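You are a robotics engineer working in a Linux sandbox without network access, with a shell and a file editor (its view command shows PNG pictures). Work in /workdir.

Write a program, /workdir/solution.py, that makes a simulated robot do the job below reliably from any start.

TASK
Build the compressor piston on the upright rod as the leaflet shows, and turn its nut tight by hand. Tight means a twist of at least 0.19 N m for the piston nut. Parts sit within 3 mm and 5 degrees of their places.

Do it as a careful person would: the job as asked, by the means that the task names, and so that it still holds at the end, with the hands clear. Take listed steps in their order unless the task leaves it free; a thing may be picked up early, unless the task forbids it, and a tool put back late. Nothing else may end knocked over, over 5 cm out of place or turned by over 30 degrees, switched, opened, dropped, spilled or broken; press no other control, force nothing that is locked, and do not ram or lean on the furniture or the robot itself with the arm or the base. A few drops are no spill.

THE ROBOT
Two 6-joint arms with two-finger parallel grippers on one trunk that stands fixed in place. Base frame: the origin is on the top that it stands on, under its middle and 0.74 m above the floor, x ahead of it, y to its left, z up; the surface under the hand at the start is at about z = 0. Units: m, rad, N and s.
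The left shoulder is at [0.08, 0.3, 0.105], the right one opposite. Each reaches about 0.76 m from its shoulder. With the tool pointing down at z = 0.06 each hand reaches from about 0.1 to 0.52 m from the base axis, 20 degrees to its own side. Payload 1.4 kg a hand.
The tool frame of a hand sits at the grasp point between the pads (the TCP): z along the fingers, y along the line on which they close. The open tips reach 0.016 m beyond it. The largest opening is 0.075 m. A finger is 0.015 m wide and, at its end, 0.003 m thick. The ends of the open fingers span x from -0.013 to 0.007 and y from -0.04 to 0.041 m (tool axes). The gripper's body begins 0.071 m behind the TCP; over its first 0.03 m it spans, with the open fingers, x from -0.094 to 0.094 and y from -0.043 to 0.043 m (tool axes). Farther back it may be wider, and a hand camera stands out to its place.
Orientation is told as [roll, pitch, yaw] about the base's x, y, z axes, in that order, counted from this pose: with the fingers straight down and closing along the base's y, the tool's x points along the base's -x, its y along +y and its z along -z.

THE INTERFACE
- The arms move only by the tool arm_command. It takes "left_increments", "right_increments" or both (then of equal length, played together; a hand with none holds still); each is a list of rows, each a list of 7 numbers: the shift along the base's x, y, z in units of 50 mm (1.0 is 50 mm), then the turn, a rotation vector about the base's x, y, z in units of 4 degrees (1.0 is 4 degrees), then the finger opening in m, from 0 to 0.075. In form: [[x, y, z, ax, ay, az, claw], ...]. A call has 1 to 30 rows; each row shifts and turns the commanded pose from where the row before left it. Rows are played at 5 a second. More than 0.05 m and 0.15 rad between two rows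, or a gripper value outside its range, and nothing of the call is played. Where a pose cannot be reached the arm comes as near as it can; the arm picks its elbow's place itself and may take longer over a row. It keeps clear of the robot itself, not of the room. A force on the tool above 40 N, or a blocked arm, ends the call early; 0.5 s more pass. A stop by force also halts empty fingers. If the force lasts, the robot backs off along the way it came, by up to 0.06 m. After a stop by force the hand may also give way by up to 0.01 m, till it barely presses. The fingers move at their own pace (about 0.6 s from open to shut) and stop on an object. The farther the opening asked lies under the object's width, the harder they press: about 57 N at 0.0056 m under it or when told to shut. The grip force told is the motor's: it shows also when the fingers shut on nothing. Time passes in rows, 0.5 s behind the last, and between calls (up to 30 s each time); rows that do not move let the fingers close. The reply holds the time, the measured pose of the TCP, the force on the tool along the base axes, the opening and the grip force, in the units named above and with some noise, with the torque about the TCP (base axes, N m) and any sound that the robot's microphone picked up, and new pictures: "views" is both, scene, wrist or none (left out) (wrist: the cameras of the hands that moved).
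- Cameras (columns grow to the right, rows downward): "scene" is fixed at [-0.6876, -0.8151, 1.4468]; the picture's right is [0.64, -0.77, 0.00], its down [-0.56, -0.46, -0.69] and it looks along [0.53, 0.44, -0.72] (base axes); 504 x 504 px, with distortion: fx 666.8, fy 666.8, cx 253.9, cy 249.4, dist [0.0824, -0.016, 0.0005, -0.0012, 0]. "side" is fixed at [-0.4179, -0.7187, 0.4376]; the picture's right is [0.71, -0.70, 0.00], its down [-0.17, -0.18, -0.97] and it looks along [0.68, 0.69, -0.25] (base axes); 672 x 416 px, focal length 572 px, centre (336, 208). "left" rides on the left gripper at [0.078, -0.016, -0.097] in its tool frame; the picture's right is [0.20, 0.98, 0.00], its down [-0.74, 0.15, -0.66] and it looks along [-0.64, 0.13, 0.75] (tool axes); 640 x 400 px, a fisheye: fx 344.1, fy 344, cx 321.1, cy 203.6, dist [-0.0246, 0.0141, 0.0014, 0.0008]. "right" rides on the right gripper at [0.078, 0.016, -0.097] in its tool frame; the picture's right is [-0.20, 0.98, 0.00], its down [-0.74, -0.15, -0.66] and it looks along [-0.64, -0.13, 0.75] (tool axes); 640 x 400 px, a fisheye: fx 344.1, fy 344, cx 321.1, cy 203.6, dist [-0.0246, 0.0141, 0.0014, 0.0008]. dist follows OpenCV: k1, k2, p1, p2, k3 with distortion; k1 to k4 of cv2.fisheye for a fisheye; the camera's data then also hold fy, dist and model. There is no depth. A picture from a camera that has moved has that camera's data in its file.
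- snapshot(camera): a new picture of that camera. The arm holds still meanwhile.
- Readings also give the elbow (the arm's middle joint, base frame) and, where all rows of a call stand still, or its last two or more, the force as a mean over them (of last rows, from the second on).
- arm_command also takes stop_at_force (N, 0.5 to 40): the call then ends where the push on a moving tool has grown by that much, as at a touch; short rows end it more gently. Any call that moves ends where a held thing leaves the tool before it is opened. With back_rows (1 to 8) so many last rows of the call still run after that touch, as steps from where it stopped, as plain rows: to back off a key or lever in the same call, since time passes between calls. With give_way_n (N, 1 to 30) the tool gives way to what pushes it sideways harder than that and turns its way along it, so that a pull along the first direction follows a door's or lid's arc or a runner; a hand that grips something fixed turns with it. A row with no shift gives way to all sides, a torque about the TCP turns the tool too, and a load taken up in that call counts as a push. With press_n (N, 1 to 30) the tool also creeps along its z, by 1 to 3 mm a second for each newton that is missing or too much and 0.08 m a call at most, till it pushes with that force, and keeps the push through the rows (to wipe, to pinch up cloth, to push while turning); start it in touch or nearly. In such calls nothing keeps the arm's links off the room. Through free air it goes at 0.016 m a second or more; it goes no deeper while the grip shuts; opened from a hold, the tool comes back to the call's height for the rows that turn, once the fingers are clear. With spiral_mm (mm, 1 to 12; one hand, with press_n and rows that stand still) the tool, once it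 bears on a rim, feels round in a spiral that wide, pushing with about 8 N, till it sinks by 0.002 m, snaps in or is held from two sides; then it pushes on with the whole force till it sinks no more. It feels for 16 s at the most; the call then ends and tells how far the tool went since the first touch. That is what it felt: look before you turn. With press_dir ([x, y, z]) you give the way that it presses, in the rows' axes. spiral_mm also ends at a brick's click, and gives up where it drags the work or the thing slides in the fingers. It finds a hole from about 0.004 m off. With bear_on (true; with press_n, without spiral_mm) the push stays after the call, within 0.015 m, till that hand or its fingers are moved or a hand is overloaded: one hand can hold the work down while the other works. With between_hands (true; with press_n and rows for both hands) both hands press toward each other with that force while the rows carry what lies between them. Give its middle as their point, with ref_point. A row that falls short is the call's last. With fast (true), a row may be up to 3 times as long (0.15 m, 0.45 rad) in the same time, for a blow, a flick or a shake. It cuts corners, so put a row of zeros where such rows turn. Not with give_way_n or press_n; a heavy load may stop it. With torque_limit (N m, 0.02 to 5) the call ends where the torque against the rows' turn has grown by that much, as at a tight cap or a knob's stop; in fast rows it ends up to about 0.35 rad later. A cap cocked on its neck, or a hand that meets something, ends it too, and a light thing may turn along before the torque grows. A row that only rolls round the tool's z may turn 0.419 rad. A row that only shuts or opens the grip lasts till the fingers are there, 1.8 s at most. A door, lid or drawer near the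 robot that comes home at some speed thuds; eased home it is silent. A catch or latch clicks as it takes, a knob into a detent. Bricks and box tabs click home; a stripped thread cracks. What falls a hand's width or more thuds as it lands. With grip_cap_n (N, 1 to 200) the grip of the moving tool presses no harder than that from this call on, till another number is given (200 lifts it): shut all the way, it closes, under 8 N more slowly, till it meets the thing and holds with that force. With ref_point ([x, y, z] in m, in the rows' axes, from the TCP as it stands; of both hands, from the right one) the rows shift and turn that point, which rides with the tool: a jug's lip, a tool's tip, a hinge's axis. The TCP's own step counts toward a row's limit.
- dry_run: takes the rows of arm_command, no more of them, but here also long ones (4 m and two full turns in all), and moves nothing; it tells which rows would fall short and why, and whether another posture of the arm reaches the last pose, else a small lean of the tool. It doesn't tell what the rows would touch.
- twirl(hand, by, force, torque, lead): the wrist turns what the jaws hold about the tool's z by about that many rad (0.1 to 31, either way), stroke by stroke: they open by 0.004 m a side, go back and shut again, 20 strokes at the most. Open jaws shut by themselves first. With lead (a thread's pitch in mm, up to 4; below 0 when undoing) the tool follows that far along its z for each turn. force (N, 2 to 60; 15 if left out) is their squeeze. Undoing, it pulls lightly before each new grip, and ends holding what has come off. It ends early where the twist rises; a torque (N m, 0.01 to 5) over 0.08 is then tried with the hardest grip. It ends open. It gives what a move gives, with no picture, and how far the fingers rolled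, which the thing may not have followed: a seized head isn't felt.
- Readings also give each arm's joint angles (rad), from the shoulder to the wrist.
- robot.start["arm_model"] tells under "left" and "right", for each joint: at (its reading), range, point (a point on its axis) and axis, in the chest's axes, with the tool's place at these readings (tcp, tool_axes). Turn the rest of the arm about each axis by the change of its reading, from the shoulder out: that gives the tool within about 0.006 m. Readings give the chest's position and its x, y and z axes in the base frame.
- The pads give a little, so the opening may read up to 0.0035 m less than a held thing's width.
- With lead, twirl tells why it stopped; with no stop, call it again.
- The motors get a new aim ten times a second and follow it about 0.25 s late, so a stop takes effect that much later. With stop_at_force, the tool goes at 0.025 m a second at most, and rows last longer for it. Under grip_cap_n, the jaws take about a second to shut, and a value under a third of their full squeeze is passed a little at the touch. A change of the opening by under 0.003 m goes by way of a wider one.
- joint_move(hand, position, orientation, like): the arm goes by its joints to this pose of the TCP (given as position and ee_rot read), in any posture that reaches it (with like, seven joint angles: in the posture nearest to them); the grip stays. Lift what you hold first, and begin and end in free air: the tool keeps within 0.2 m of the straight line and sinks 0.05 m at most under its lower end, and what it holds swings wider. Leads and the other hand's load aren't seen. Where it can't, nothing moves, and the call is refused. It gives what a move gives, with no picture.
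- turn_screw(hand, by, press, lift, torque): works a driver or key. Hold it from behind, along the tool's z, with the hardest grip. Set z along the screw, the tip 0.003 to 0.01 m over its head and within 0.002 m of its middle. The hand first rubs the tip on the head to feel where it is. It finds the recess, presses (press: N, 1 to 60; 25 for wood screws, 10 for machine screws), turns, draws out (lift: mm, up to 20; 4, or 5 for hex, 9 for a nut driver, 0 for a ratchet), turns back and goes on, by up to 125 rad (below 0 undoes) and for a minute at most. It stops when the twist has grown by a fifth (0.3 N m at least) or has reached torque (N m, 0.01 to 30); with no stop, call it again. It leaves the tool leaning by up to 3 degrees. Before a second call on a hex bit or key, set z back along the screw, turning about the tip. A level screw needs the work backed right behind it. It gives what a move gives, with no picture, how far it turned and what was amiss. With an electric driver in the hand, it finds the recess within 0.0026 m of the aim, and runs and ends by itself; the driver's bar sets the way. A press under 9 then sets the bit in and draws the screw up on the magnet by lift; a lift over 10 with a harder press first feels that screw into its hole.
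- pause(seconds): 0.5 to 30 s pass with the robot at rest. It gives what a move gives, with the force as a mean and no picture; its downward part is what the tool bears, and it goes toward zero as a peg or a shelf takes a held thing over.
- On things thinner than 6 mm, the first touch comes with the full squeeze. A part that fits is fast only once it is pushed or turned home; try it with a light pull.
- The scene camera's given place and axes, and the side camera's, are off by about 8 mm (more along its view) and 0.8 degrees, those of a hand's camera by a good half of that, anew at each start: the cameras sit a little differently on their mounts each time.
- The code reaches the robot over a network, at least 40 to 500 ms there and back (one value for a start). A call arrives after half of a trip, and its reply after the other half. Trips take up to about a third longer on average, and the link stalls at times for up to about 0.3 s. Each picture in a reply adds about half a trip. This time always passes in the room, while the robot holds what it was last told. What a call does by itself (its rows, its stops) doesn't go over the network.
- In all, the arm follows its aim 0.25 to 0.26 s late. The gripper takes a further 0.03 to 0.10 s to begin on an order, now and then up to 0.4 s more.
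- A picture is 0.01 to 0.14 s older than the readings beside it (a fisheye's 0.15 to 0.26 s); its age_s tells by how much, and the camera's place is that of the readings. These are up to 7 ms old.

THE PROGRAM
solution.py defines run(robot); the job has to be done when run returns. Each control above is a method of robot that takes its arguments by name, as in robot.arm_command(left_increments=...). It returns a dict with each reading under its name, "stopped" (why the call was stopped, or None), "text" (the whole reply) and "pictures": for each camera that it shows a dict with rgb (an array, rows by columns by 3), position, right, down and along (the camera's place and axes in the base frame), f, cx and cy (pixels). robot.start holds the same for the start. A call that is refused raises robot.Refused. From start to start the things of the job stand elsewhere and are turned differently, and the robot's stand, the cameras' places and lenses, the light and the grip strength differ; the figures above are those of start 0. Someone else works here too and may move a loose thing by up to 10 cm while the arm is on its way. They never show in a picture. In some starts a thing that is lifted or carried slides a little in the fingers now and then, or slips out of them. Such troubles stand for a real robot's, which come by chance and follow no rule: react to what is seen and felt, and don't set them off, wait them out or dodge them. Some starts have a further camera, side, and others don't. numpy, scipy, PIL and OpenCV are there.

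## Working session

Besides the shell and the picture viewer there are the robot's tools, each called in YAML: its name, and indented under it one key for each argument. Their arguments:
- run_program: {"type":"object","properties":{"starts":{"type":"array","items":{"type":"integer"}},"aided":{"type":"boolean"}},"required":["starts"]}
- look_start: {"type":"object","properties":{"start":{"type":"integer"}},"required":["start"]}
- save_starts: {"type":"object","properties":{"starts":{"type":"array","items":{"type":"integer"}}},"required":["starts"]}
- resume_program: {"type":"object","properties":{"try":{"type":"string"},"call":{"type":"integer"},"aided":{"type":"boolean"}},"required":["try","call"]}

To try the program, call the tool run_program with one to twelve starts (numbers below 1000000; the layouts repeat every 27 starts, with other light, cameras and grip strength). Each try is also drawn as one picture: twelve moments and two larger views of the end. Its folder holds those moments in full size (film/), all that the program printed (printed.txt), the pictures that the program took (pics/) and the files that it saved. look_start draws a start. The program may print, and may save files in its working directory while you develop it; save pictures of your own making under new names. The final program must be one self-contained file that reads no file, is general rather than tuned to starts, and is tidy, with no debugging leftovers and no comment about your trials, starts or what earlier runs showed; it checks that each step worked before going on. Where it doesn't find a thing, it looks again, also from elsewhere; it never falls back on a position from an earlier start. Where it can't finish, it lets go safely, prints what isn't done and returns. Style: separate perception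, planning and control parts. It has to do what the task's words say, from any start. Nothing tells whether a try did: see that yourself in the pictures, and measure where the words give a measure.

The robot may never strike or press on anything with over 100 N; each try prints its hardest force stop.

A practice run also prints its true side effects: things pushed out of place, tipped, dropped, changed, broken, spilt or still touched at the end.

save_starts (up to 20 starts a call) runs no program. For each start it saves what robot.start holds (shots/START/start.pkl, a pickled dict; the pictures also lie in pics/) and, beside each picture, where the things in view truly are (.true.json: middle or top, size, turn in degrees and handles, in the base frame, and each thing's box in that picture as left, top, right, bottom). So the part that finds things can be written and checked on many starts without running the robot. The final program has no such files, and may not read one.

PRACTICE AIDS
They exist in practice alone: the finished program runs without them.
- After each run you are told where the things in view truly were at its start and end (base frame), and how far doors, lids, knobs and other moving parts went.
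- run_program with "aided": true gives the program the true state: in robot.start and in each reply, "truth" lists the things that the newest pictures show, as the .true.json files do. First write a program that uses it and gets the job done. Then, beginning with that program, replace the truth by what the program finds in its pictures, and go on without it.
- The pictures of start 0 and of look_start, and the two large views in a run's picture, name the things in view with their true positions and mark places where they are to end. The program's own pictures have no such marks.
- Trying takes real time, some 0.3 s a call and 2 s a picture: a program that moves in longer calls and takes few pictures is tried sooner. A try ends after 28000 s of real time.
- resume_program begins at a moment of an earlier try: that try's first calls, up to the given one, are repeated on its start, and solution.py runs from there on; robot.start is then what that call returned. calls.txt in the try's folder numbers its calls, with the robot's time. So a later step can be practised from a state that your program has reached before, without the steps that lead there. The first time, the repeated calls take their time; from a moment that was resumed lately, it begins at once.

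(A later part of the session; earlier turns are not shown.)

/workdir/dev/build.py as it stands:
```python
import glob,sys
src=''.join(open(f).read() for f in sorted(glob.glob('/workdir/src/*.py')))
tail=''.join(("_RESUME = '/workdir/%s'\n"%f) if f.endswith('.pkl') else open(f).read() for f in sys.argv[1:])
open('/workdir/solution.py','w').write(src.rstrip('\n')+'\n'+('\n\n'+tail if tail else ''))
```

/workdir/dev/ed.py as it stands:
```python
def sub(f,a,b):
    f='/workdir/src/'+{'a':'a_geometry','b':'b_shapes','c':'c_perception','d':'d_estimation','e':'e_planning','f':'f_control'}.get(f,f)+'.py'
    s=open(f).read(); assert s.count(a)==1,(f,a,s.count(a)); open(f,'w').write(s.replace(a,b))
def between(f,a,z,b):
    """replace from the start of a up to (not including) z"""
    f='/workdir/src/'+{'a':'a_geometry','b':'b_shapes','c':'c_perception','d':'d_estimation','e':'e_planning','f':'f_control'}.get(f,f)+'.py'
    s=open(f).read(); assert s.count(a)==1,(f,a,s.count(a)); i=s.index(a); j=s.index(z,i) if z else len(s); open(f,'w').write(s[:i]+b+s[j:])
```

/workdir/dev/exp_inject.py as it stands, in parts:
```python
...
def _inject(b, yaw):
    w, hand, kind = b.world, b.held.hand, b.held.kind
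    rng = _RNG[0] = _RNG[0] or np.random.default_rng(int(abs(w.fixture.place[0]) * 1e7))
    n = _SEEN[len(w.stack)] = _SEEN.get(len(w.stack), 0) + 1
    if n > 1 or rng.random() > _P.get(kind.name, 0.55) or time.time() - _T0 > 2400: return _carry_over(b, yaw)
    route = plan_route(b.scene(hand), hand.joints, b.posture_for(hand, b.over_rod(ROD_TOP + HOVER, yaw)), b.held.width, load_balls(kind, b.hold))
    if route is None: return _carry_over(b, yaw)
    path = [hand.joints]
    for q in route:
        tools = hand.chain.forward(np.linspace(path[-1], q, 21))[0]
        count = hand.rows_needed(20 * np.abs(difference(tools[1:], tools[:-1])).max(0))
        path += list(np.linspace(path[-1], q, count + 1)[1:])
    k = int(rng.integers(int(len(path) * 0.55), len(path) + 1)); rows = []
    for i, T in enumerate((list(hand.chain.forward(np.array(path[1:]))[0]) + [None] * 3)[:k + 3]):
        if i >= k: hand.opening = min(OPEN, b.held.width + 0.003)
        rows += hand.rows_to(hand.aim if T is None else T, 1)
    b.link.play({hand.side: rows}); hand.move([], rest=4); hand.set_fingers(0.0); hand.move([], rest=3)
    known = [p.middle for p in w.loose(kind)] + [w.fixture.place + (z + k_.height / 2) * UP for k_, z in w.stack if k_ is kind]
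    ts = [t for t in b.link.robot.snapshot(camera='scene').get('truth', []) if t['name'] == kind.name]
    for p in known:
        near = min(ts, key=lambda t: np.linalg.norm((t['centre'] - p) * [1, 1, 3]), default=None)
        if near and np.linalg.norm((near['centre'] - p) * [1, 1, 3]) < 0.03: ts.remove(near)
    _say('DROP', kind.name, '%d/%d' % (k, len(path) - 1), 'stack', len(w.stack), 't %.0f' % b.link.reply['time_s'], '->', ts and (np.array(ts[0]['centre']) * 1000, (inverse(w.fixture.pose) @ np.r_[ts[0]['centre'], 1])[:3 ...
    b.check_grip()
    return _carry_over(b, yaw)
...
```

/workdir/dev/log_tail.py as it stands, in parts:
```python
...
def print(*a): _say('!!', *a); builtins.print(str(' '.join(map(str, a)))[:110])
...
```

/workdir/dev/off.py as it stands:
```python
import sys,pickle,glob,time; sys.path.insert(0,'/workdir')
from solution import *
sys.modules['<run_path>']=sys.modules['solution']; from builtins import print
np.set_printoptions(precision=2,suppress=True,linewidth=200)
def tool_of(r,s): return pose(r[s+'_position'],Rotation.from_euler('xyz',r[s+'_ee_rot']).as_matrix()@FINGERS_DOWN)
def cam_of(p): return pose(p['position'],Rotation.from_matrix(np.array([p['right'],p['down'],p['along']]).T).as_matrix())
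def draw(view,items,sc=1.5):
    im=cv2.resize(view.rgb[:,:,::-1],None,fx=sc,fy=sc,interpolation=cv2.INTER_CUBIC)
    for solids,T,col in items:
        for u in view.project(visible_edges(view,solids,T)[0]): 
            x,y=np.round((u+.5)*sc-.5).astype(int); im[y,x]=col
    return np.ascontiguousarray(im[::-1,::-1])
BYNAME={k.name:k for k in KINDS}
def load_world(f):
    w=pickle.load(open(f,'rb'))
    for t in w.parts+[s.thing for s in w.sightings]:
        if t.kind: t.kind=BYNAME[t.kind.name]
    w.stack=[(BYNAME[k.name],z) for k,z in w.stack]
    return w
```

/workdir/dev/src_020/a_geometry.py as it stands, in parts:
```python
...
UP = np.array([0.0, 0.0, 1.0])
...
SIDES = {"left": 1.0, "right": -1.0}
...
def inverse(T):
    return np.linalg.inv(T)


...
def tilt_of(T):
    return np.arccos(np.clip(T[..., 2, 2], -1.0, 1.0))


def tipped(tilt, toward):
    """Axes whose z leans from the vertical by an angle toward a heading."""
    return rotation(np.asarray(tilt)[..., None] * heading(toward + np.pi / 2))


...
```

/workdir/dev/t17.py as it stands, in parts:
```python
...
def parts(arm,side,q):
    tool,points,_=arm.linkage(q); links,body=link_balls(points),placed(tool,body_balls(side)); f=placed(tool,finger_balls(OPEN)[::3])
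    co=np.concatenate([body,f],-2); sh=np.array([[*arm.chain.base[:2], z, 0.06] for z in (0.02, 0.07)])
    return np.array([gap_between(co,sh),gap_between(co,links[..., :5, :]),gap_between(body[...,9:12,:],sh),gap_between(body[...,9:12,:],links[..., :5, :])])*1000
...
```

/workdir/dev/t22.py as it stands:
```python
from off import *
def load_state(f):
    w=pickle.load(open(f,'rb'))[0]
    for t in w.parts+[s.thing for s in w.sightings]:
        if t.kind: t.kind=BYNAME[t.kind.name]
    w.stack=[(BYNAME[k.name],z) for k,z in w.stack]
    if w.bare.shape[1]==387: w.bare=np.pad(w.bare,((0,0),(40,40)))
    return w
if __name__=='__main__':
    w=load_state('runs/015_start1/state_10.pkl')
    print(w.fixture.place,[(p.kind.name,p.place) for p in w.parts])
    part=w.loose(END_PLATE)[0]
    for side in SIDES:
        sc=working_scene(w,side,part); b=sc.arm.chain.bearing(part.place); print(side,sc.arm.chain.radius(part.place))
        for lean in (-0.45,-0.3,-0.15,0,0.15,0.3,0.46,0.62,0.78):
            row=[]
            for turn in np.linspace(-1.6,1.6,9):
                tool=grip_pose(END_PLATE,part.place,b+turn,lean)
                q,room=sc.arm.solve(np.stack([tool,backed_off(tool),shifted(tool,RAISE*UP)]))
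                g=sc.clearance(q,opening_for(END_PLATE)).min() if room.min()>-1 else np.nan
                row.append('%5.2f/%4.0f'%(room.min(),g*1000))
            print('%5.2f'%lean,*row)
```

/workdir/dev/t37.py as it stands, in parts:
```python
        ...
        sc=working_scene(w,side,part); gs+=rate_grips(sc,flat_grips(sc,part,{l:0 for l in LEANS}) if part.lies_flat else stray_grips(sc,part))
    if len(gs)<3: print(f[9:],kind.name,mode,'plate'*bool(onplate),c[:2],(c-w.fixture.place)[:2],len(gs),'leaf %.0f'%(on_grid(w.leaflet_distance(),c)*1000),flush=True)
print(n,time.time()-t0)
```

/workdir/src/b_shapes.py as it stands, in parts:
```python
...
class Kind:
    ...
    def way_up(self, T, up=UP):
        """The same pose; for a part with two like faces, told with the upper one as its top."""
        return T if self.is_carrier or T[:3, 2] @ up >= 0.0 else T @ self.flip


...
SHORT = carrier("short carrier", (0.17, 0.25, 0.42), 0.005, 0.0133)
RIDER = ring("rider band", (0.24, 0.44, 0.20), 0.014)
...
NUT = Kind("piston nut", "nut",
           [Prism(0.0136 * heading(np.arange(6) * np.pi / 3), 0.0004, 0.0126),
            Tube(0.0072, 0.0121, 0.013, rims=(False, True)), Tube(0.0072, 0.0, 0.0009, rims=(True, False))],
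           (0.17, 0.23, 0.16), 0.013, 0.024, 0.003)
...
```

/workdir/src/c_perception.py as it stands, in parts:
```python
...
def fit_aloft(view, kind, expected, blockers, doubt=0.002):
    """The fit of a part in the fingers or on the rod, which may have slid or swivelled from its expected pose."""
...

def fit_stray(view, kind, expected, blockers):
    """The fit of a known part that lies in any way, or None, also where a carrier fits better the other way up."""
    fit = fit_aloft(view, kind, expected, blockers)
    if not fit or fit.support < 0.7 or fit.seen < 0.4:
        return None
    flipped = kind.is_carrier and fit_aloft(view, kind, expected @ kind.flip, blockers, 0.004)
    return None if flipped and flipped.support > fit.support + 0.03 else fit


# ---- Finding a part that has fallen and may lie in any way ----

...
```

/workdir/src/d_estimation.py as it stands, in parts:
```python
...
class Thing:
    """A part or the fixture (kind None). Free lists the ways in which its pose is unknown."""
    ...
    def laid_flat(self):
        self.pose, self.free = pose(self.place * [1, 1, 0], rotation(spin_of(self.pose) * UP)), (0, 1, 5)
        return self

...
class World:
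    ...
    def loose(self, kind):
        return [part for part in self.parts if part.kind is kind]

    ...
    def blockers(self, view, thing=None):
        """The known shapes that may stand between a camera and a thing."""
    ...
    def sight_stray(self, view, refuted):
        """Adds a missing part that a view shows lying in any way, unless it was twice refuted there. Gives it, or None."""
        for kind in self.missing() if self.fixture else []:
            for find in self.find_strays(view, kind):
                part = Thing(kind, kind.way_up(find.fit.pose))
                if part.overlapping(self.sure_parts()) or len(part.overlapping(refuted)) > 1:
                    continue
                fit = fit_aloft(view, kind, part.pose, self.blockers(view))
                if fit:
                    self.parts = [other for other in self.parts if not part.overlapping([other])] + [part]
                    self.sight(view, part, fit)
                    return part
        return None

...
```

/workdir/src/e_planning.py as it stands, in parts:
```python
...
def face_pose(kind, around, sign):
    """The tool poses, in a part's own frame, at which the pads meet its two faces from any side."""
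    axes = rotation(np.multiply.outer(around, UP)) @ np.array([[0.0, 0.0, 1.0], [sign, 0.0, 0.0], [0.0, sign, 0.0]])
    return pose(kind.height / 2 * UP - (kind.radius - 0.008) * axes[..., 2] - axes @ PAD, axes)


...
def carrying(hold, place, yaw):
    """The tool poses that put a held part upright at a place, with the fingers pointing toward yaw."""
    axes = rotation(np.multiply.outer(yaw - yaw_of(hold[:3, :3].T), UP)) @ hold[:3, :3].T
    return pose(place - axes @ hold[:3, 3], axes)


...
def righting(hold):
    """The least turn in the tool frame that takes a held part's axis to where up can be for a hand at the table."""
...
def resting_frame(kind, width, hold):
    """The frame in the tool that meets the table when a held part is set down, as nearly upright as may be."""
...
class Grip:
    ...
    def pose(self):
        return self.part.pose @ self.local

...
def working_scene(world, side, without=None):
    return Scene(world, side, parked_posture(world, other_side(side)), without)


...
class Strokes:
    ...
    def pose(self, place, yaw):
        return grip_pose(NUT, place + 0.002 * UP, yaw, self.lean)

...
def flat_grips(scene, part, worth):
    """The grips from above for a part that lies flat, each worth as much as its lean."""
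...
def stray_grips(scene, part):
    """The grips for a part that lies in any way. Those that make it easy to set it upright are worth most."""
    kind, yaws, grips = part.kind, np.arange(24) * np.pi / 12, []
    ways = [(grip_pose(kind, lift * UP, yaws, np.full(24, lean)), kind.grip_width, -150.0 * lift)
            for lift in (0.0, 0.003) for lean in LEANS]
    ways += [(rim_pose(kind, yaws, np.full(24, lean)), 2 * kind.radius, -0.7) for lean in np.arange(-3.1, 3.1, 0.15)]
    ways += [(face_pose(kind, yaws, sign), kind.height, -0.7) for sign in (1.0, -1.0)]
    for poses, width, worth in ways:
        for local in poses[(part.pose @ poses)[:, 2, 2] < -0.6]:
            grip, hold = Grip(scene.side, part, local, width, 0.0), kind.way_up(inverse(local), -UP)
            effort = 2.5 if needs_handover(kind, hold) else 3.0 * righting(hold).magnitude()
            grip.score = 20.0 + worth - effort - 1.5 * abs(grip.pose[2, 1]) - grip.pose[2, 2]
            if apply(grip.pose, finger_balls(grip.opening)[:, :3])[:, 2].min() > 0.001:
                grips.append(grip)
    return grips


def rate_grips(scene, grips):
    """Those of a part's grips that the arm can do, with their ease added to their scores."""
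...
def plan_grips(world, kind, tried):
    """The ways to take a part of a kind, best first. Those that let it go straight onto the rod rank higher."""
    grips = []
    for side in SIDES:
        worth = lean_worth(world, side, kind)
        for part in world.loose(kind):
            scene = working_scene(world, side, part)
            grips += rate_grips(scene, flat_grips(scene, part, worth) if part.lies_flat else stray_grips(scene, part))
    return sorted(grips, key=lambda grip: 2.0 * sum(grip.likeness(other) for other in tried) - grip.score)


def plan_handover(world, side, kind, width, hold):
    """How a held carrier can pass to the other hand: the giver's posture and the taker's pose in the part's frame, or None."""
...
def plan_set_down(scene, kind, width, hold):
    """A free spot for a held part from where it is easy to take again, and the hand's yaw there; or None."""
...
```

```bash
cd /workdir; export OMP_NUM_THREADS=1; PYTHONPATH=dev:$PYTHONPATH python - <<'E'
from ed import *
between('c','''def fit_stray(view''','''# ---- Finding a part that has fallen''','''def fit_stray(view, kind, expected, blockers):
    """The fit of a known part that lies in any way, or None. An upright carrier can look like one that is upside down."""
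    fit = fit_aloft(view, kind, expected, blockers)
    if not fit or fit.support < 0.7 or fit.seen < 0.4:
        return None
    upright = tilt_of(expected) > 2.4 and fit_aloft(view, kind, expected @ kind.flip, blockers, 0.004)
    return None if upright and kind.is_carrier and upright.support > fit.support - 0.1 else fit


''')
sub('d','''                fit = fit_aloft(view, kind, part.pose, self.blockers(view))
                if fit:
                    self.parts =''','''                fit = fit_stray(view, kind, part.pose, self.blockers(view))
                if fit:
                    self.parts =''')
sub('e','''            grips += rate_grips(scene, flat_grips(scene, part, worth) if part.lies_flat else stray_grips(scene, part))
''','''            grips += rate_grips(scene, flat_grips(scene, part, worth) if part.lies_flat else stray_grips(scene, part))
    if not grips:
        scenes = [(working_scene(world, side, part), part) for side in SIDES for part in world.loose(kind)]
        grips = [grip for scene, part in scenes for grip in rate_grips(scene, stray_grips(scene, part))]
''')
E
python dev/build.py; sed -i 's/    if len(gs)<3: print/    if not gs:\n        for side in SIDES:\n            sc=working_scene(w,side,part); print("fallback",len(rate_grips(sc,stray_grips(sc,part))))\n    if len(gs)<3: print/' dev/t37.py;  (PYTHONPATH=dev:$PYTHONPATH timeout 560 python dev/t37.py 3 200 > dev/o1.txt 2>&1 &  PYTHONPATH=dev:$PYTHONPATH timeout 560 python dev/t37.py 2 200 > dev/o2.txt 2>&1; wait); cat dev/o1.txt dev/o2.txt; cat > dev/t38.py <<'E'
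from t22 import *
for f,kind,c,axes in (('runs/020_start8/state_9.pkl',RIDER,[0.520,-0.068,0.027],tipped(np.pi/2,0.5)),('runs/020_start4/state_11.pkl',NUT,[0.3255,0.0035,0.024],tipped(np.pi/2,0.2)),
   ('runs/020_start18/state_11.pkl',NUT,[0.348,-0.003,0.168],tipped(np.pi/2,1.0)),('runs/020_start3/state_6.pkl',SHORT,[0.545,0.09,0.0067],np.eye(3))):
    w=load_state(f); w.parts=[p for p in w.parts if p.kind is not kind]; part=Thing(kind,pose(np.array(c)-kind.height/2*axes[:,2],axes)); w.parts.append(part)
    if kind is SHORT: part.laid_flat()
    t0=time.time(); gs=plan_grips(w,kind,[]); print(f,len(gs),'%.1fs'%(time.time()-t0))
    for g in gs[:2]:
        hold=kind.way_up(inverse(g.local),-UP); sc=working_scene(w,g.side,part); p=plan_set_down(sc,kind,g.width,hold)
        tool=p and carrying(resting_frame(kind,g.width,hold),*p)
        print('  ',g.side,'w %.0f'%(g.width*1000),g.pose[:3,2],g.pose[:3,1],'%.1f'%g.score,'righting %.2f'%righting(hold).magnitude(),p and (tool[:3,3],tool[:3,2],tool[:3,1],(tool@hold)[:3,2]))
E
PYTHONPATH=dev:$PYTHONPATH python dev/t38.py
```

```text
start1/state_6.pkl short carrier flip plate [ 0.23 -0.04] [-0.05  0.01] 2 leaf 291
200 243.82848405838013
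start6/state_10.pkl end plate flat  [ 0.41 -0.02] [ 0.08 -0.01] 2 leaf 159
fallback 27
fallback 4
start15/state_11.pkl piston nut flat  [0.31 0.03] [-0.02  0.08] 0 leaf 255
fallback 0
fallback 0
start17/state_11.pkl piston nut flat plate [ 0.38 -0.06] [ 0.05 -0.01] 0 leaf 204
200 261.3696653842926
runs/020_start8/state_9.pkl 21 0.9s
   right w 52 [ 0.67  0.38 -0.64] [-0.48  0.88  0.02] 17.9 righting 0.34 (array([ 0.28, -0.21,  0.02]), array([-0.32, -0.13, -0.94]), array([-0.39,  0.92,  0.  ]), array([-0.31, -0.13,  0.94]))
   right w 52 [ 0.75  0.24 -0.62] [-0.47  0.85 -0.24] 17.8 righting 0.34 (array([ 0.28, -0.21,  0.02]), array([-0.32, -0.13, -0.94]), array([-0.39,  0.92,  0.  ]), array([-0.31, -0.13,  0.94]))
runs/020_start4/state_11.pkl 1 1.3s
   right w 13 [-0.15  0.73 -0.66] [-0.98 -0.2  -0.  ] 16.1 righting 1.02 (array([ 0.38, -0.15,  0.03]), array([ 0.46, -0.35, -0.82]), array([-0.33,  0.79, -0.52]), array([ 0.33, -0.79,  0.52]))
runs/020_start18/state_11.pkl 2 1.1s
   left w 13 [ 0.39 -0.25 -0.89] [0.54 0.84 0.  ] 16.7 righting 1.02 (array([0.4 , 0.19, 0.03]), array([ 0.42,  0.39, -0.82]), array([0.25, 0.81, 0.52]), array([0.25, 0.81, 0.52]))
   left w 13 [ 0.57 -0.36 -0.74] [0.54 0.84 0.  ] 16.4 righting 1.02 (array([0.4 , 0.19, 0.03]), array([ 0.42,  0.39, -0.82]), array([0.25, 0.81, 0.52]), array([0.25, 0.81, 0.52]))
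runs/020_start3/state_6.pkl 86 0.9s
   left w 40 [ 0.44 -0.   -0.9 ] [0.01 1.   0.  ] -0.4 righting 0.00 (array([ 0.22, -0.02,  0.02]), array([ 0.2, -0.4, -0.9]), array([0.89, 0.45, 0.  ]), array([ 0., -0.,  1.]))
   left w 40 [ 0.5  -0.11 -0.86] [0.21 0.98 0.  ] -0.4 righting 0.00 (array([ 0.22, -0.02,  0.02]), array([ 0.23, -0.46, -0.86]), array([0.89, 0.45, 0.  ]), array([ 0., -0.,  1.]))
```

```bash
cd /workdir; PYTHONPATH=dev:$PYTHONPATH python - <<'E'
from ed import *
sub('e','''[:, 2, 2] < -0.6]''','''[:, 2, 2] < -0.45]''')
sub('e','''(face_pose(kind, yaws, sign), kind.height''','''(face_pose(kind, np.arange(48) * np.pi / 24, sign), kind.height''')
E
sed -i 's/\* 1e7))/* 1e7) + 1)/; s/kind.name, 0.55)/kind.name, 0.6)/; s/> 2400/> 2700/; s/> 3300/> 3800/' dev/exp_inject.py; python dev/build.py dev/log_tail.py dev/exp_inject.py; python -c "import solution"; du -sh runs; df -h /workdir | tail -1
```

```text
4.0G	runs
/dev/vda        252G  5.7G   76G   7% /
```

run_program:
  starts: [1,6,7,9,10,11,12,13,14,15]
  aided: true

```text
start 1: the program ran to its end; ended at 1487 s after 614 calls; force stops 0; side effects: none; picture: runs/021_start1/film.png
truly, at the start (base frame, m): tall carrier middle [0.22, 0.092, 0.01], turned -87.0 degrees; rider band middle [0.136, -0.169, 0.007], turned 171.0 degrees; short carrier middle [0.451, -0.148, 0.007], turned 5.0 degrees; sealing ring middle [0.313, 0.093, 0.004], turned -170.0 degrees; short carrier middle [0.458, 0.023, 0.007], turned 53.0 degrees; sealing ring middle [0.299, -0.345, 0.004], turned -31.0 degrees; short carrier middle [0.175, 0.012, 0.007], turned -147.0 degrees; breaker ring middle [0.469, 0.133, 0.004], turned 28.0 degrees; tall carrier middle [0.267, -0.201, 0.01], turned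 0.0 degrees; rider band middle [0.405, 0.307, 0.007], turned -11.0 degrees; end plate middle [0.144, 0.27, 0.005], turned 178.0 degrees; piston nut middle [0.409, -0.259, 0.007], turned -177.0 degrees; leaflet middle [0.623, -0.031, 0.133], turned -90.0 degrees
truly, at the end (base frame, m): tall carrier middle [0.285, -0.05, 0.136], turned -127.0 degrees; rider band middle [0.285, -0.05, 0.139], turned -131.0 degrees; short carrier middle [0.285, -0.05, 0.106], turned 29.0 degrees; sealing ring middle [0.285, -0.051, 0.095], turned 170.0 degrees; short carrier middle [0.285, -0.05, 0.119], turned -78.0 degrees; sealing ring middle [0.285, -0.051, 0.109], turned 78.0 degrees; short carrier middle [0.285, -0.05, 0.093], turned -155.0 degrees; breaker ring middle [0.286, -0.051, 0.122], turned -10.0 degrees; tall carrier middle [0.285, -0.05, 0.076], turned 10.0 degrees; rider band middle [0.286, -0.05, 0.079], turned -72.0 degrees; end plate middle [0.285, -0.05, 0.151], turned -117.0 degrees; piston nut middle [0.285, -0.05, 0.162], turned -163.0 degrees
built 11 sim 1487 real 3140 cpu 547 calls 615

start 6: the program ran to its end; ended at 1961 s after 532 calls; force stops 0; side effects: stack carrier on the floor; picture: runs/021_start6/film.png
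truly, at the start (base frame, m): tall carrier middle [0.192, -0.009, 0.01], turned 136.0 degrees; rider band middle [0.476, -0.262, 0.007], turned -22.0 degrees; short carrier middle [0.295, -0.101, 0.007], turned 97.0 degrees; sealing ring middle [0.477, 0.017, 0.004], turned -16.0 degrees; short carrier middle [0.287, 0.172, 0.007], turned 113.0 degrees; sealing ring middle [0.169, -0.195, 0.004], turned -7.0 degrees; short carrier middle [0.212, -0.106, 0.007], turned 93.0 degrees; breaker ring middle [0.458, 0.177, 0.004], turned -23.0 degrees; tall carrier middle [0.436, -0.091, 0.01], turned -99.0 degrees; rider band middle [0.336, 0.088, 0.007], turned -175.0 degrees; end plate middle [0.192, 0.26, 0.005], turned -41.0 degrees; piston nut middle [0.408, -0.219, 0.007], turned 121.0 degrees; leaflet middle [0.669, 0.13, 0.133], turned -91.0 degrees
truly, at the end (base frame, m): tall carrier middle [0.335, 0.0, 0.076], turned 157.0 degrees; rider band middle [0.336, 0.0, 0.079], turned 6.0 degrees; short carrier middle [-0.449, -0.84, -0.733], turned 167.0 degrees; sealing ring middle [0.335, -0.001, 0.109], turned 173.0 degrees; short carrier middle [0.335, 0.0, 0.106], turned 95.0 degrees; sealing ring middle [0.336, 0.0, 0.095], turned 23.0 degrees; short carrier middle [0.335, 0.0, 0.093], turned -63.0 degrees; breaker ring middle [0.458, 0.177, 0.004], turned -23.0 degrees; tall carrier middle [0.436, -0.091, 0.01], turned -99.0 degrees; rider band middle [0.336, 0.088, 0.007], turned -175.0 degrees; end plate middle [0.192, 0.26, 0.005], turned -41.0 degrees; piston nut middle [0.408, -0.219, 0.007], turned 121.0 degrees
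Not done, as time cap. Still to be mounted or tightened: short carrier, breaker ring, tall carrier, rider band
built 6 sim 1961 real 3809 cpu 893 calls 533

start 7: the program ran to its end; ended at 1660 s after 623 calls; force stops 0; side effects: none; picture: runs/021_start7/film.png
truly, at the start (base frame, m): tall carrier middle [0.411, 0.212, 0.01], turned 178.0 degrees; rider band middle [0.467, 0.1, 0.007], turned -162.0 degrees; short carrier middle [0.265, -0.168, 0.007], turned -132.0 degrees; sealing ring middle [0.315, 0.368, 0.004], turned -83.0 degrees; short carrier middle [0.498, 0.193, 0.007], turned -87.0 degrees; sealing ring middle [0.185, 0.182, 0.004], turned 119.0 degrees; short carrier middle [0.469, -0.023, 0.007], turned 49.0 degrees; breaker ring middle [0.441, 0.343, 0.004], turned -116.0 degrees; tall carrier middle [0.381, -0.058, 0.01], turned 145.0 degrees; rider band middle [0.32, 0.202, 0.007], turned 169.0 degrees; end plate middle [0.204, -0.038, 0.005], turned 79.0 degrees; piston nut middle [0.495, -0.09, 0.007], turned -21.0 degrees; leaflet middle [0.658, 0.067, 0.133], turned -95.0 degrees
truly, at the end (base frame, m): tall carrier middle [0.335, 0.05, 0.136], turned 138.0 degrees; rider band middle [0.335, 0.051, 0.079], turned 177.0 degrees; short carrier middle [0.335, 0.05, 0.106], turned -121.0 degrees; sealing ring middle [0.335, 0.05, 0.109], turned 151.0 degrees; short carrier middle [0.335, 0.05, 0.119], turned -109.0 degrees; sealing ring middle [0.336, 0.05, 0.095], turned 93.0 degrees; short carrier middle [0.335, 0.05, 0.093], turned 61.0 degrees; breaker ring middle [0.335, 0.049, 0.122], turned -167.0 degrees; tall carrier middle [0.335, 0.05, 0.076], turned 170.0 degrees; rider band middle [0.335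, 0.05, 0.139], turned 139.0 degrees; end plate middle [0.335, 0.05, 0.151], turned 99.0 degrees; piston nut middle [0.335, 0.05, 0.162], turned -37.0 degrees
built 11 sim 1660 real 3672 cpu 759 calls 624

start 9: the program ran to its end; ended at 2358 s after 787 calls; force stops 0; side effects: none; picture: runs/021_start9/film.png
truly, at the start (base frame, m): tall carrier middle [0.244, 0.132, 0.01], turned -133.0 degrees; rider band middle [0.202, -0.274, 0.007], turned -130.0 degrees; short carrier middle [0.394, -0.131, 0.007], turned -150.0 degrees; sealing ring middle [0.487, 0.242, 0.004], turned -81.0 degrees; short carrier middle [0.479, 0.071, 0.007], turned 98.0 degrees; sealing ring middle [0.21, 0.014, 0.004], turned 49.0 degrees; short carrier middle [0.333, -0.262, 0.007], turned 71.0 degrees; breaker ring middle [0.395, 0.115, 0.004], turned 94.0 degrees; tall carrier middle [0.332, -0.355, 0.01], turned 81.0 degrees; rider band middle [0.478, -0.093, 0.007], turned -98.0 degrees; end plate middle [0.374, 0.267, 0.005], turned 172.0 degrees; piston nut middle [0.233, -0.079, 0.007], turned 23.0 degrees; leaflet middle [0.647, 0.004, 0.133], turned -92.0 degrees
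truly, at the end (base frame, m): tall carrier middle [0.335, 0.0, 0.136], turned -142.0 degrees; rider band middle [0.335, -0.001, 0.079], turned -104.0 degrees; short carrier middle [0.335, 0.0, 0.106], turned -133.0 degrees; sealing ring middle [0.335, -0.001, 0.095], turned -134.0 degrees; short carrier middle [0.335, 0.0, 0.093], turned 78.0 degrees; sealing ring middle [0.335, -0.001, 0.109], turned 123.0 degrees; short carrier middle [0.335, 0.0, 0.119], turned 67.0 degrees; breaker ring middle [0.335, -0.001, 0.122], turned 97.0 degrees; tall carrier middle [0.335, 0.0, 0.076], turned 127.0 degrees; rider band middle [0.335, 0.0, 0.139], turned -81.0 degrees; end plate middle [0.335, 0.0, 0.151], turned 123.0 degrees; piston nut middle [0.335, 0.0, 0.162], turned 15.0 degrees
built 11 sim 2358 real 4243 cpu 985 calls 788

start 10: the program ran to its end; ended at 1383 s after 431 calls; force stops 0; side effects: none; picture: runs/021_start10/film.png
truly, at the start (base frame, m): tall carrier middle [0.314, 0.12, 0.01], turned 121.0 degrees; rider band middle [0.567, -0.252, 0.007], turned 150.0 degrees; short carrier middle [0.461, -0.019, 0.007], turned 81.0 degrees; sealing ring middle [0.261, 0.33, 0.004], turned -140.0 degrees; short carrier middle [0.438, -0.134, 0.007], turned 154.0 degrees; sealing ring middle [0.32, -0.157, 0.004], turned -161.0 degrees; short carrier middle [0.364, -0.264, 0.007], turned 75.0 degrees; breaker ring middle [0.15, 0.133, 0.004], turned 131.0 degrees; tall carrier middle [0.225, -0.148, 0.01], turned -164.0 degrees; rider band middle [0.446, 0.065, 0.007], turned 94.0 degrees; end plate middle [0.159, 0.039, 0.005], turned 85.0 degrees; piston nut middle [0.324, -0.09, 0.007], turned -156.0 degrees; leaflet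 middle [0.641, 0.017, 0.133], turned -91.0 degrees
truly, at the end (base frame, m): tall carrier middle [0.314, 0.12, 0.01], turned 121.0 degrees; rider band middle [0.422, -0.071, 0.007], turned 175.0 degrees; short carrier middle [0.421, -0.015, 0.007], turned 89.0 degrees; sealing ring middle [0.335, 0.0, 0.109], turned 170.0 degrees; short carrier middle [0.335, 0.0, 0.106], turned -117.0 degrees; sealing ring middle [0.336, 0.0, 0.095], turned -148.0 degrees; short carrier middle [0.335, 0.0, 0.093], turned -104.0 degrees; breaker ring middle [0.15, 0.133, 0.004], turned 131.0 degrees; tall carrier middle [0.335, 0.0, 0.076], turned -144.0 degrees; rider band middle [0.335, -0.001, 0.079], turned 101.0 degrees; end plate middle [0.159, 0.039, 0.005], turned 85.0 degrees; piston nut middle [0.324, -0.09, 0.007], turned -156.0 degrees
Not done, as the short carrier could not be mounted. Still to be mounted or tightened: short carrier, breaker 
built 6 sim 1382 real 3176 cpu 656 calls 432

start 11: the program ran to its end; ended at 1607 s after 656 calls; force stops 0; side effects: none; picture: runs/021_start11/film.png
truly, at the start (base frame, m): tall carrier middle [0.398, 0.396, 0.01], turned -178.0 degrees; rider band middle [0.313, 0.023, 0.007], turned 83.0 degrees; short carrier middle [0.251, -0.123, 0.007], turned -91.0 degrees; sealing ring middle [0.177, 0.41, 0.004], turned -1.0 degrees; short carrier middle [0.444, 0.312, 0.007], turned -53.0 degrees; sealing ring middle [0.128, 0.167, 0.004], turned -119.0 degrees; short carrier middle [0.223, -0.022, 0.007], turned -17.0 degrees; breaker ring middle [0.312, 0.418, 0.004], turned 105.0 degrees; tall carrier middle [0.106, -0.081, 0.01], turned -150.0 degrees; rider band middle [0.461,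 0.133, 0.007], turned 142.0 degrees; end plate middle [0.263, 0.107, 0.005], turned -27.0 degrees; piston nut middle [0.467, -0.029, 0.007], turned 51.0 degrees; leaflet middle [0.648, 0.103, 0.133], turned -89.0 degrees
truly, at the end (base frame, m): tall carrier middle [0.335, 0.2, 0.076], turned 145.0 degrees; rider band middle [0.335, 0.2, 0.139], turned -91.0 degrees; short carrier middle [0.335, 0.2, 0.093], turned -51.0 degrees; sealing ring middle [0.336, 0.2, 0.108], turned -103.0 degrees; short carrier middle [0.335, 0.2, 0.106], turned -81.0 degrees; sealing ring middle [0.336, 0.2, 0.095], turned -145.0 degrees; short carrier middle [0.335, 0.2, 0.119], turned 46.0 degrees; breaker ring middle [0.336, 0.2, 0.122], turned 54.0 degrees; tall carrier middle [0.335, 0.2, 0.136], turned -64.0 degrees; rider band middle [0.335, 0.2, 0.079], turned 153.0 degrees; end plate middle [0.335, 0.2, 0.151], turned -1.0 degrees; piston nut middle [0.335, 0.2, 0.162], turned -8.0 degrees
built 11 sim 1607 real 3298 cpu 548 calls 657

start 12: the program ran to its end; ended at 1633 s after 604 calls; force stops 0; side effects: none; picture: runs/021_start12/film.png
truly, at the start (base frame, m): tall carrier middle [0.155, 0.057, 0.01], turned 3.0 degrees; rider band middle [0.249, -0.086, 0.007], turned 176.0 degrees; short carrier middle [0.229, -0.212, 0.007], turned 90.0 degrees; sealing ring middle [-0.001, 0.115, 0.004], turned 16.0 degrees; short carrier middle [0.375, 0.321, 0.007], turned 90.0 degrees; sealing ring middle [0.335, 0.182, 0.004], turned 49.0 degrees; short carrier middle [0.356, -0.106, 0.007], turned 35.0 degrees; breaker ring middle [0.4, 0.03, 0.004], turned 10.0 degrees; tall carrier middle [0.365, -0.251, 0.01], turned 17.0 degrees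; rider band middle [0.208, 0.35, 0.007], turned -154.0 degrees; end plate middle [0.426, 0.172, 0.005], turned -168.0 degrees; piston nut middle [0.495, -0.225, 0.007], turned -77.0 degrees; leaflet middle [0.615, 0.022, 0.133], turned -92.0 degrees
truly, at the end (base frame, m): tall carrier middle [0.285, 0.05, 0.136], turned -173.0 degrees; rider band middle [0.286, 0.05, 0.079], turned -176.0 degrees; short carrier middle [0.285, 0.05, 0.106], turned 111.0 degrees; sealing ring middle [0.285, 0.05, 0.109], turned 54.0 degrees; short carrier middle [0.285, 0.05, 0.093], turned 35.0 degrees; sealing ring middle [0.286, 0.049, 0.095], turned 27.0 degrees; short carrier middle [0.285, 0.05, 0.119], turned 37.0 degrees; breaker ring middle [0.285, 0.05, 0.122], turned -11.0 degrees; tall carrier middle [0.285, 0.05, 0.076], turned 28.0 degrees; rider band middle [0.285, 0.05, 0.139], turned -168.0 degrees; end plate middle [0.285, 0.05, 0.151], turned -78.0 degrees; piston nut middle [0.285, 0.05, 0.162], turned -30.0 degrees
built 11 sim 1633 real 3261 cpu 578 calls 605

start 13: the program ran to its end; ended at 1973 s after 577 calls; force stops 0; side effects: none; picture: runs/021_start13/film.png
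truly, at the start (base frame, m): tall carrier middle [0.35, 0.077, 0.01], turned -34.0 degrees; rider band middle [0.44, -0.15, 0.007], turned -174.0 degrees; short carrier middle [0.215, -0.169, 0.007], turned -117.0 degrees; sealing ring middle [0.293, 0.156, 0.004], turned 1.0 degrees; short carrier middle [0.185, 0.156, 0.007], turned -108.0 degrees; sealing ring middle [0.369, -0.26, 0.004], turned -93.0 degrees; short carrier middle [0.372, -0.369, 0.007], turned 171.0 degrees; breaker ring middle [0.522, -0.02, 0.004], turned -66.0 degrees; tall carrier middle [0.423, -0.012, 0.01], turned 61.0 degrees; rider band middle [0.463, 0.078, 0.007], turned -71.0 degrees; end plate middle [0.249, 0.057, 0.005], turned -76.0 degrees; piston nut middle [0.523, -0.191, 0.007], turned -21.0 degrees; leaflet middle [0.674, -0.026, 0.133], turned -90.0 degrees
truly, at the end (base frame, m): tall carrier middle [0.618, 0.18, 0.013], turned 70.0 degrees; rider band middle [0.505, -0.125, 0.007], turned -42.0 degrees; short carrier middle [0.335, -0.05, 0.093], turned -100.0 degrees; sealing ring middle [0.335, -0.051, 0.095], turned -18.0 degrees; short carrier middle [0.335, -0.05, 0.106], turned -142.0 degrees; sealing ring middle [0.335, -0.05, 0.109], turned 19.0 degrees; short carrier middle [0.335, -0.05, 0.12], turned -133.0 degrees; breaker ring middle [0.335, -0.051, 0.122], turned -83.0 degrees; tall carrier middle [0.335, -0.05, 0.076], turned 72.0 degrees; rider band middle [0.335, -0.051, 0.079], turned -94.0 degrees; end plate middle [0.249, 0.057, 0.005], turned -76.0 degrees; piston nut middle [0.523, -0.191, 0.007], turned -21.0 degrees
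Not done, as time cap. Still to be mounted or tightened: tall carrier, rider band, end plate, piston nut
built 8 sim 1973 real 3806 cpu 893 calls 578

start 14: the program ran to its end; ended at 1620 s after 624 calls; force stops 0; side effects: stack carrier was dropped, not set down; stack carrier was dropped, not set down; stack ring was dropped, not set down; picture: runs/021_start14/film.png
truly, at the start (base frame, m): tall carrier middle [0.158, -0.007, 0.01], turned -3.0 degrees; rider band middle [0.201, -0.116, 0.007], turned -55.0 degrees; short carrier middle [0.442, 0.086, 0.007], turned -113.0 degrees; sealing ring middle [0.181, 0.242, 0.004], turned 59.0 degrees; short carrier middle [0.454, 0.405, 0.007], turned 107.0 degrees; sealing ring middle [0.484, -0.053, 0.004], turned -121.0 degrees; short carrier middle [0.327, -0.187, 0.007], turned -32.0 degrees; breaker ring middle [0.331, 0.325, 0.004], turned -51.0 degrees; tall carrier middle [0.35, 0.218, 0.01], turned 129.0 degrees; rider band middle [0.239, 0.007, 0.007], turned 86.0 degrees; end plate middle [0.456, 0.266, 0.005], turned 75.0 degrees; piston nut middle [0.472, -0.251, 0.007], turned 82.0 degrees; leaflet middle [0.648, -0.01, 0.133], turned -87.0 degrees
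truly, at the end (base frame, m): tall carrier middle [0.335, 0.05, 0.076], turned 61.0 degrees; rider band middle [0.335, 0.049, 0.079], turned -26.0 degrees; short carrier middle [0.335, 0.05, 0.119], turned -129.0 degrees; sealing ring middle [0.336, 0.05, 0.109], turned -159.0 degrees; short carrier middle [0.335, 0.05, 0.106], turned 47.0 degrees; sealing ring middle [0.336, 0.05, 0.095], turned -101.0 degrees; short carrier middle [0.335, 0.05, 0.093], turned -85.0 degrees; breaker ring middle [0.335, 0.05, 0.122], turned -60.0 degrees; tall carrier middle [0.335, 0.05, 0.136], turned 87.0 degrees; rider band middle [0.336, 0.05, 0.139], turned 97.0 degrees; end plate middle [0.335, 0.05, 0.151], turned -1.0 degrees; piston nut middle [0.335, 0.05, 0.162], turned 78.0 degrees
built 11 sim 1620 real 3308 cpu 583 calls 625

start 15: the program ran to its end; ended at 1540 s after 620 calls; force stops 0; side effects: none; picture: runs/021_start15/film.png
truly, at the start (base frame, m): tall carrier middle [0.226, 0.176, 0.01], turned -174.0 degrees; rider band middle [0.466, -0.23, 0.007], turned 168.0 degrees; short carrier middle [0.333, 0.13, 0.007], turned 16.0 degrees; sealing ring middle [0.152, 0.03, 0.004], turned -41.0 degrees; short carrier middle [0.496, 0.143, 0.007], turned 24.0 degrees; sealing ring middle [0.338, -0.387, 0.004], turned -170.0 degrees; short carrier middle [0.244, -0.139, 0.007], turned -178.0 degrees; breaker ring middle [0.455, 0.226, 0.004], turned -86.0 degrees; tall carrier middle [0.326, -0.19, 0.01], turned -90.0 degrees; rider band middle [0.466, 0.043, 0.007], turned -127.0 degrees; end plate middle [0.31, 0.23, 0.005], turned -145.0 degrees; piston nut middle [0.495, -0.346, 0.007], turned -154.0 degrees; leaflet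 middle [0.669, -0.033, 0.133], turned -88.0 degrees
truly, at the end (base frame, m): tall carrier middle [0.335, -0.05, 0.136], turned 137.0 degrees; rider band middle [0.335, -0.051, 0.079], turned -179.0 degrees; short carrier middle [0.335, -0.05, 0.106], turned -2.0 degrees; sealing ring middle [0.335, -0.051, 0.095], turned -23.0 degrees; short carrier middle [0.335, -0.05, 0.119], turned -12.0 degrees; sealing ring middle [0.335, -0.049, 0.109], turned -111.0 degrees; short carrier middle [0.335, -0.05, 0.093], turned -164.0 degrees; breaker ring middle [0.335, -0.05, 0.122], turned -131.0 degrees; tall carrier middle [0.335, -0.05, 0.076], turned -74.0 degrees; rider band middle [0.335, -0.05, 0.139], turned -33.0 degrees; end plate middle [0.335, -0.05, 0.151], turned -149.0 degrees; piston nut middle [0.335, -0.05, 0.162], turned -109.0 degrees
built 11 sim 1540 real 3217 cpu 576 calls 621
```

```bash
cd /workdir; cat > dev/sum.sh <<'E'
#!/bin/bash
# sum.sh rundir... : the notable events, without plain flat drops
for d in "$@"; do echo "=== $d  drops $(grep -c ^DROP $d/dev.txt) looks $(grep -c ^LOOK_AT $d/dev.txt)"; grep -E "^(DROP|STRAY|!!|HAND_OVER)" $d/dev.txt | grep -vE "fingers are 0 mm|laid flat first" | sed -E 's/array\(//g; s/\)//g; s/ +/ /g; s/ TRUE.*//; s/ t [0-9]+ ->//' | grep -vE "^DROP.*[ ,](4|5|7|10)\. ?\], (0|180)$" | cut -c1-${W:-130} | awk '{ if ($0==p) n++; else { if (n) print "   x" n+1; n=0; print }; p=$0 }'; done
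E
chmod +x dev/sum.sh; dev/sum.sh runs/021_start{6,10,13,9}
```

```text
=== runs/021_start6  drops 4 looks 95
DROP rider band 13/12 stack 1 ([333., -4., 88.], [ 3.3, 2.5, 88. ], 23
STRAY rider band [326.3 -11.9 90.1] rel [-2. -2.7 83.5] tilt 21
STRAY short carrier [217.9 -85.6 7.1] rel [-111.8 -78.7 13.7] tilt 179
HAND_OVER 
!! sealing ring: it is no longer where it was
STRAY sealing ring [542.3 92.7 1.7] rel [213. 98.7 -2.3] tilt 2
DROP short carrier 9/9 stack 6 ([-449., -840., -733.], [-772.9, -839.1, -733. ], 0
!! Not done, as time cap. Still to be mounted or tightened: short carrier, breaker ring, tall carrier, rider band, end plate, pist
=== runs/021_start10  drops 5 looks 30
STRAY short carrier [ 386.2 -210.1 7.4] rel [ 53.5 -205.8 14.1] tilt 179
HAND_OVER 
STRAY short carrier [413.2 -12.1 8.5] rel [80.7 -8.2 15.1] tilt 179
HAND_OVER 
!! sealing ring: it is no longer where it was
!! sealing ring: there is no room for the fingers after all
!! sealing ring: it is no longer where it was
DROP short carrier 7/10 stack 6 ([392., -17., 20.], [ 59.9, -14.7, 20. ], 2
STRAY short carrier [390.9 -18.5 17.5] rel [ 59.1 -15.4 10.8] tilt 2
!! short carrier: it is no longer where it was
STRAY short carrier [389. -18.8 18.4] rel [ 57. -15.7 11.7] tilt 1
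!! short carrier: it is no longer where it was
STRAY short carrier [391.7 -17.8 16.6] rel [ 60. -14.7 10. ] tilt 2
!! short carrier: it is no longer where it was
STRAY short carrier [388.3 -19.1 19. ] rel [ 56.7 -16.6 12.4] tilt 4
!! short carrier: it is no longer where it was
STRAY short carrier [391. -18.3 17.1] rel [ 59.4 -15.1 10.4] tilt 1
!! short carrier: it is no longer where it was
STRAY short carrier [389. -18.9 18.3] rel [ 57.3 -15.8 11.6] tilt 0
!! short carrier: it is no longer where it was
STRAY short carrier [394.9 -15.5 13. ] rel [ 63.2 -12. 6.4] tilt 2
STRAY short carrier [389. -20.9 17.9] rel [ 57.2 -18.2 11.3] tilt 5
!! short carrier: there is no clear way for the right arm
   x2
!! Not done, as the short carrier could not be mounted. Still to be mounted or tightened: short carrier, breaker ring, tall carrie
!! there is no clear way for the right arm
=== runs/021_start13  drops 4 looks 101
DROP tall carrier 7/8 stack 0 ([618., 180., 13.], [279.5, 241.7, 13. ], 180
STRAY tall carrier [625.3 165.5 12.1] rel [290.2 223.7 22.1] tilt 177
DROP sealing ring 6/9 stack 3 ([ 347., -108., 16.], [ 13. , -49.9, 16. ], 180
!! sealing ring: it is no longer where it was
STRAY sealing ring [ 346.2 -115.8 15.3] rel [ 11.3 -57.9 11.3] tilt 2
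!! sealing ring: there is no room for the fingers after all
!! breaker ring: there is no clear way for the right arm
!! tall carrier: there is no way to take it as it seems to lie
STRAY tall carrier [627.7 163.2 9.4] rel [292.8 221.1 19.4] tilt 178
STRAY tall carrier [635.9 161.9 6.6] rel [300.9 219.8 16.6] tilt 178
!! Not done, as time cap. Still to be mounted or tightened: tall carrier, rider band, end plate, piston nut
=== runs/021_start9  drops 4 looks 84
STRAY short carrier [429.5 45.8 8.7] rel [94.5 45.8 15.4] tilt 179
HAND_OVER 
DROP breaker ring 10/10 stack 7 ([332., 8., 126.], [ -2.6, 7.8, 126. ], 24
STRAY breaker ring [652.4 656.3 21.4] rel [315.4 656.1 18.2] tilt 35
STRAY breaker ring [ 564. -669.3 15.1] rel [ 227.1 -669.5 11.7] tilt 32
STRAY breaker ring [333.6 13.4 123.5] rel [ -0.5 11.6 119.9] tilt 25
```

```bash
cd /workdir && wc -l src/*.py && ls dev runs | head -120
```

```text
   155 src/a_geometry.py
   181 src/b_shapes.py
   470 src/c_perception.py
   493 src/d_estimation.py
   476 src/e_planning.py
   611 src/f_control.py
  2386 total
dev:
after8.py
ba0.py
ba1.py
base.py
build.py
cam.py
col0.pkl
col1.pkl
e_planning_old.py
ed.py
errm.py
exp1.py
exp2.py
exp3.py
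exp_drop.py
exp_flip.py
exp_inject.py
exp_nut.py
fing.py
fing2.py
fing3.pkl
fing3.py
fsets.pkl
kin.py
log_tail.py
m_scene_0.png
m_scene_12.png
m_side_0.png
m_side_12.png
mont.py
o.txt
o0.txt
o1.txt
o2.txt
off.py
poses004.pkl
poses004b.pkl
prof
shapes.py
show.py
src_017
src_020
st.py
sum.sh
sv.py
t.png
t1.png
t1.py
t10.py
t11.py
t12.py
t13.py
t14.py
t15.py
t16.py
t17.py
t18.py
t19.py
t2.png
t20.py
t21.py
t22.py
t23.py
t24.py
t25.py
t26.py
t27.py
t28.py
t29.py
t3.py
t30.py
t31.py
t32.py
t33.py
t34.py
t35.py
t36.py
t37.py
t38.py
t4.py
t5.py
t6.pkl
t6.py
t7.py
t8.py
t9.py
t_3.png
t_4.png
t_7.png
tile.py
tr.py
w_006_start0.pkl
w_006_start1.pkl
w_006_start10.pkl
w_006_start12.pkl
w_006_start14.pkl
w_006_start17.pkl
w_015_start11.pkl
w_015_start8.pkl
w_016_start0.pkl
w_016_start1.pkl
w_016_start2.pkl
w_016_start3.pkl
w_016_start4.pkl
w_016_start5.pkl
w_016_start6.pkl
w_016_start7.pkl
w_start0.pkl
w_start1.pkl
w_start10.pkl
w_start11.pkl
w_start12.pkl
w_start14.pkl
w_start17.pkl
w_start2.pkl
w_start3.pkl
w_start4.pkl
w_start5.pkl
w_start8.pkl
```

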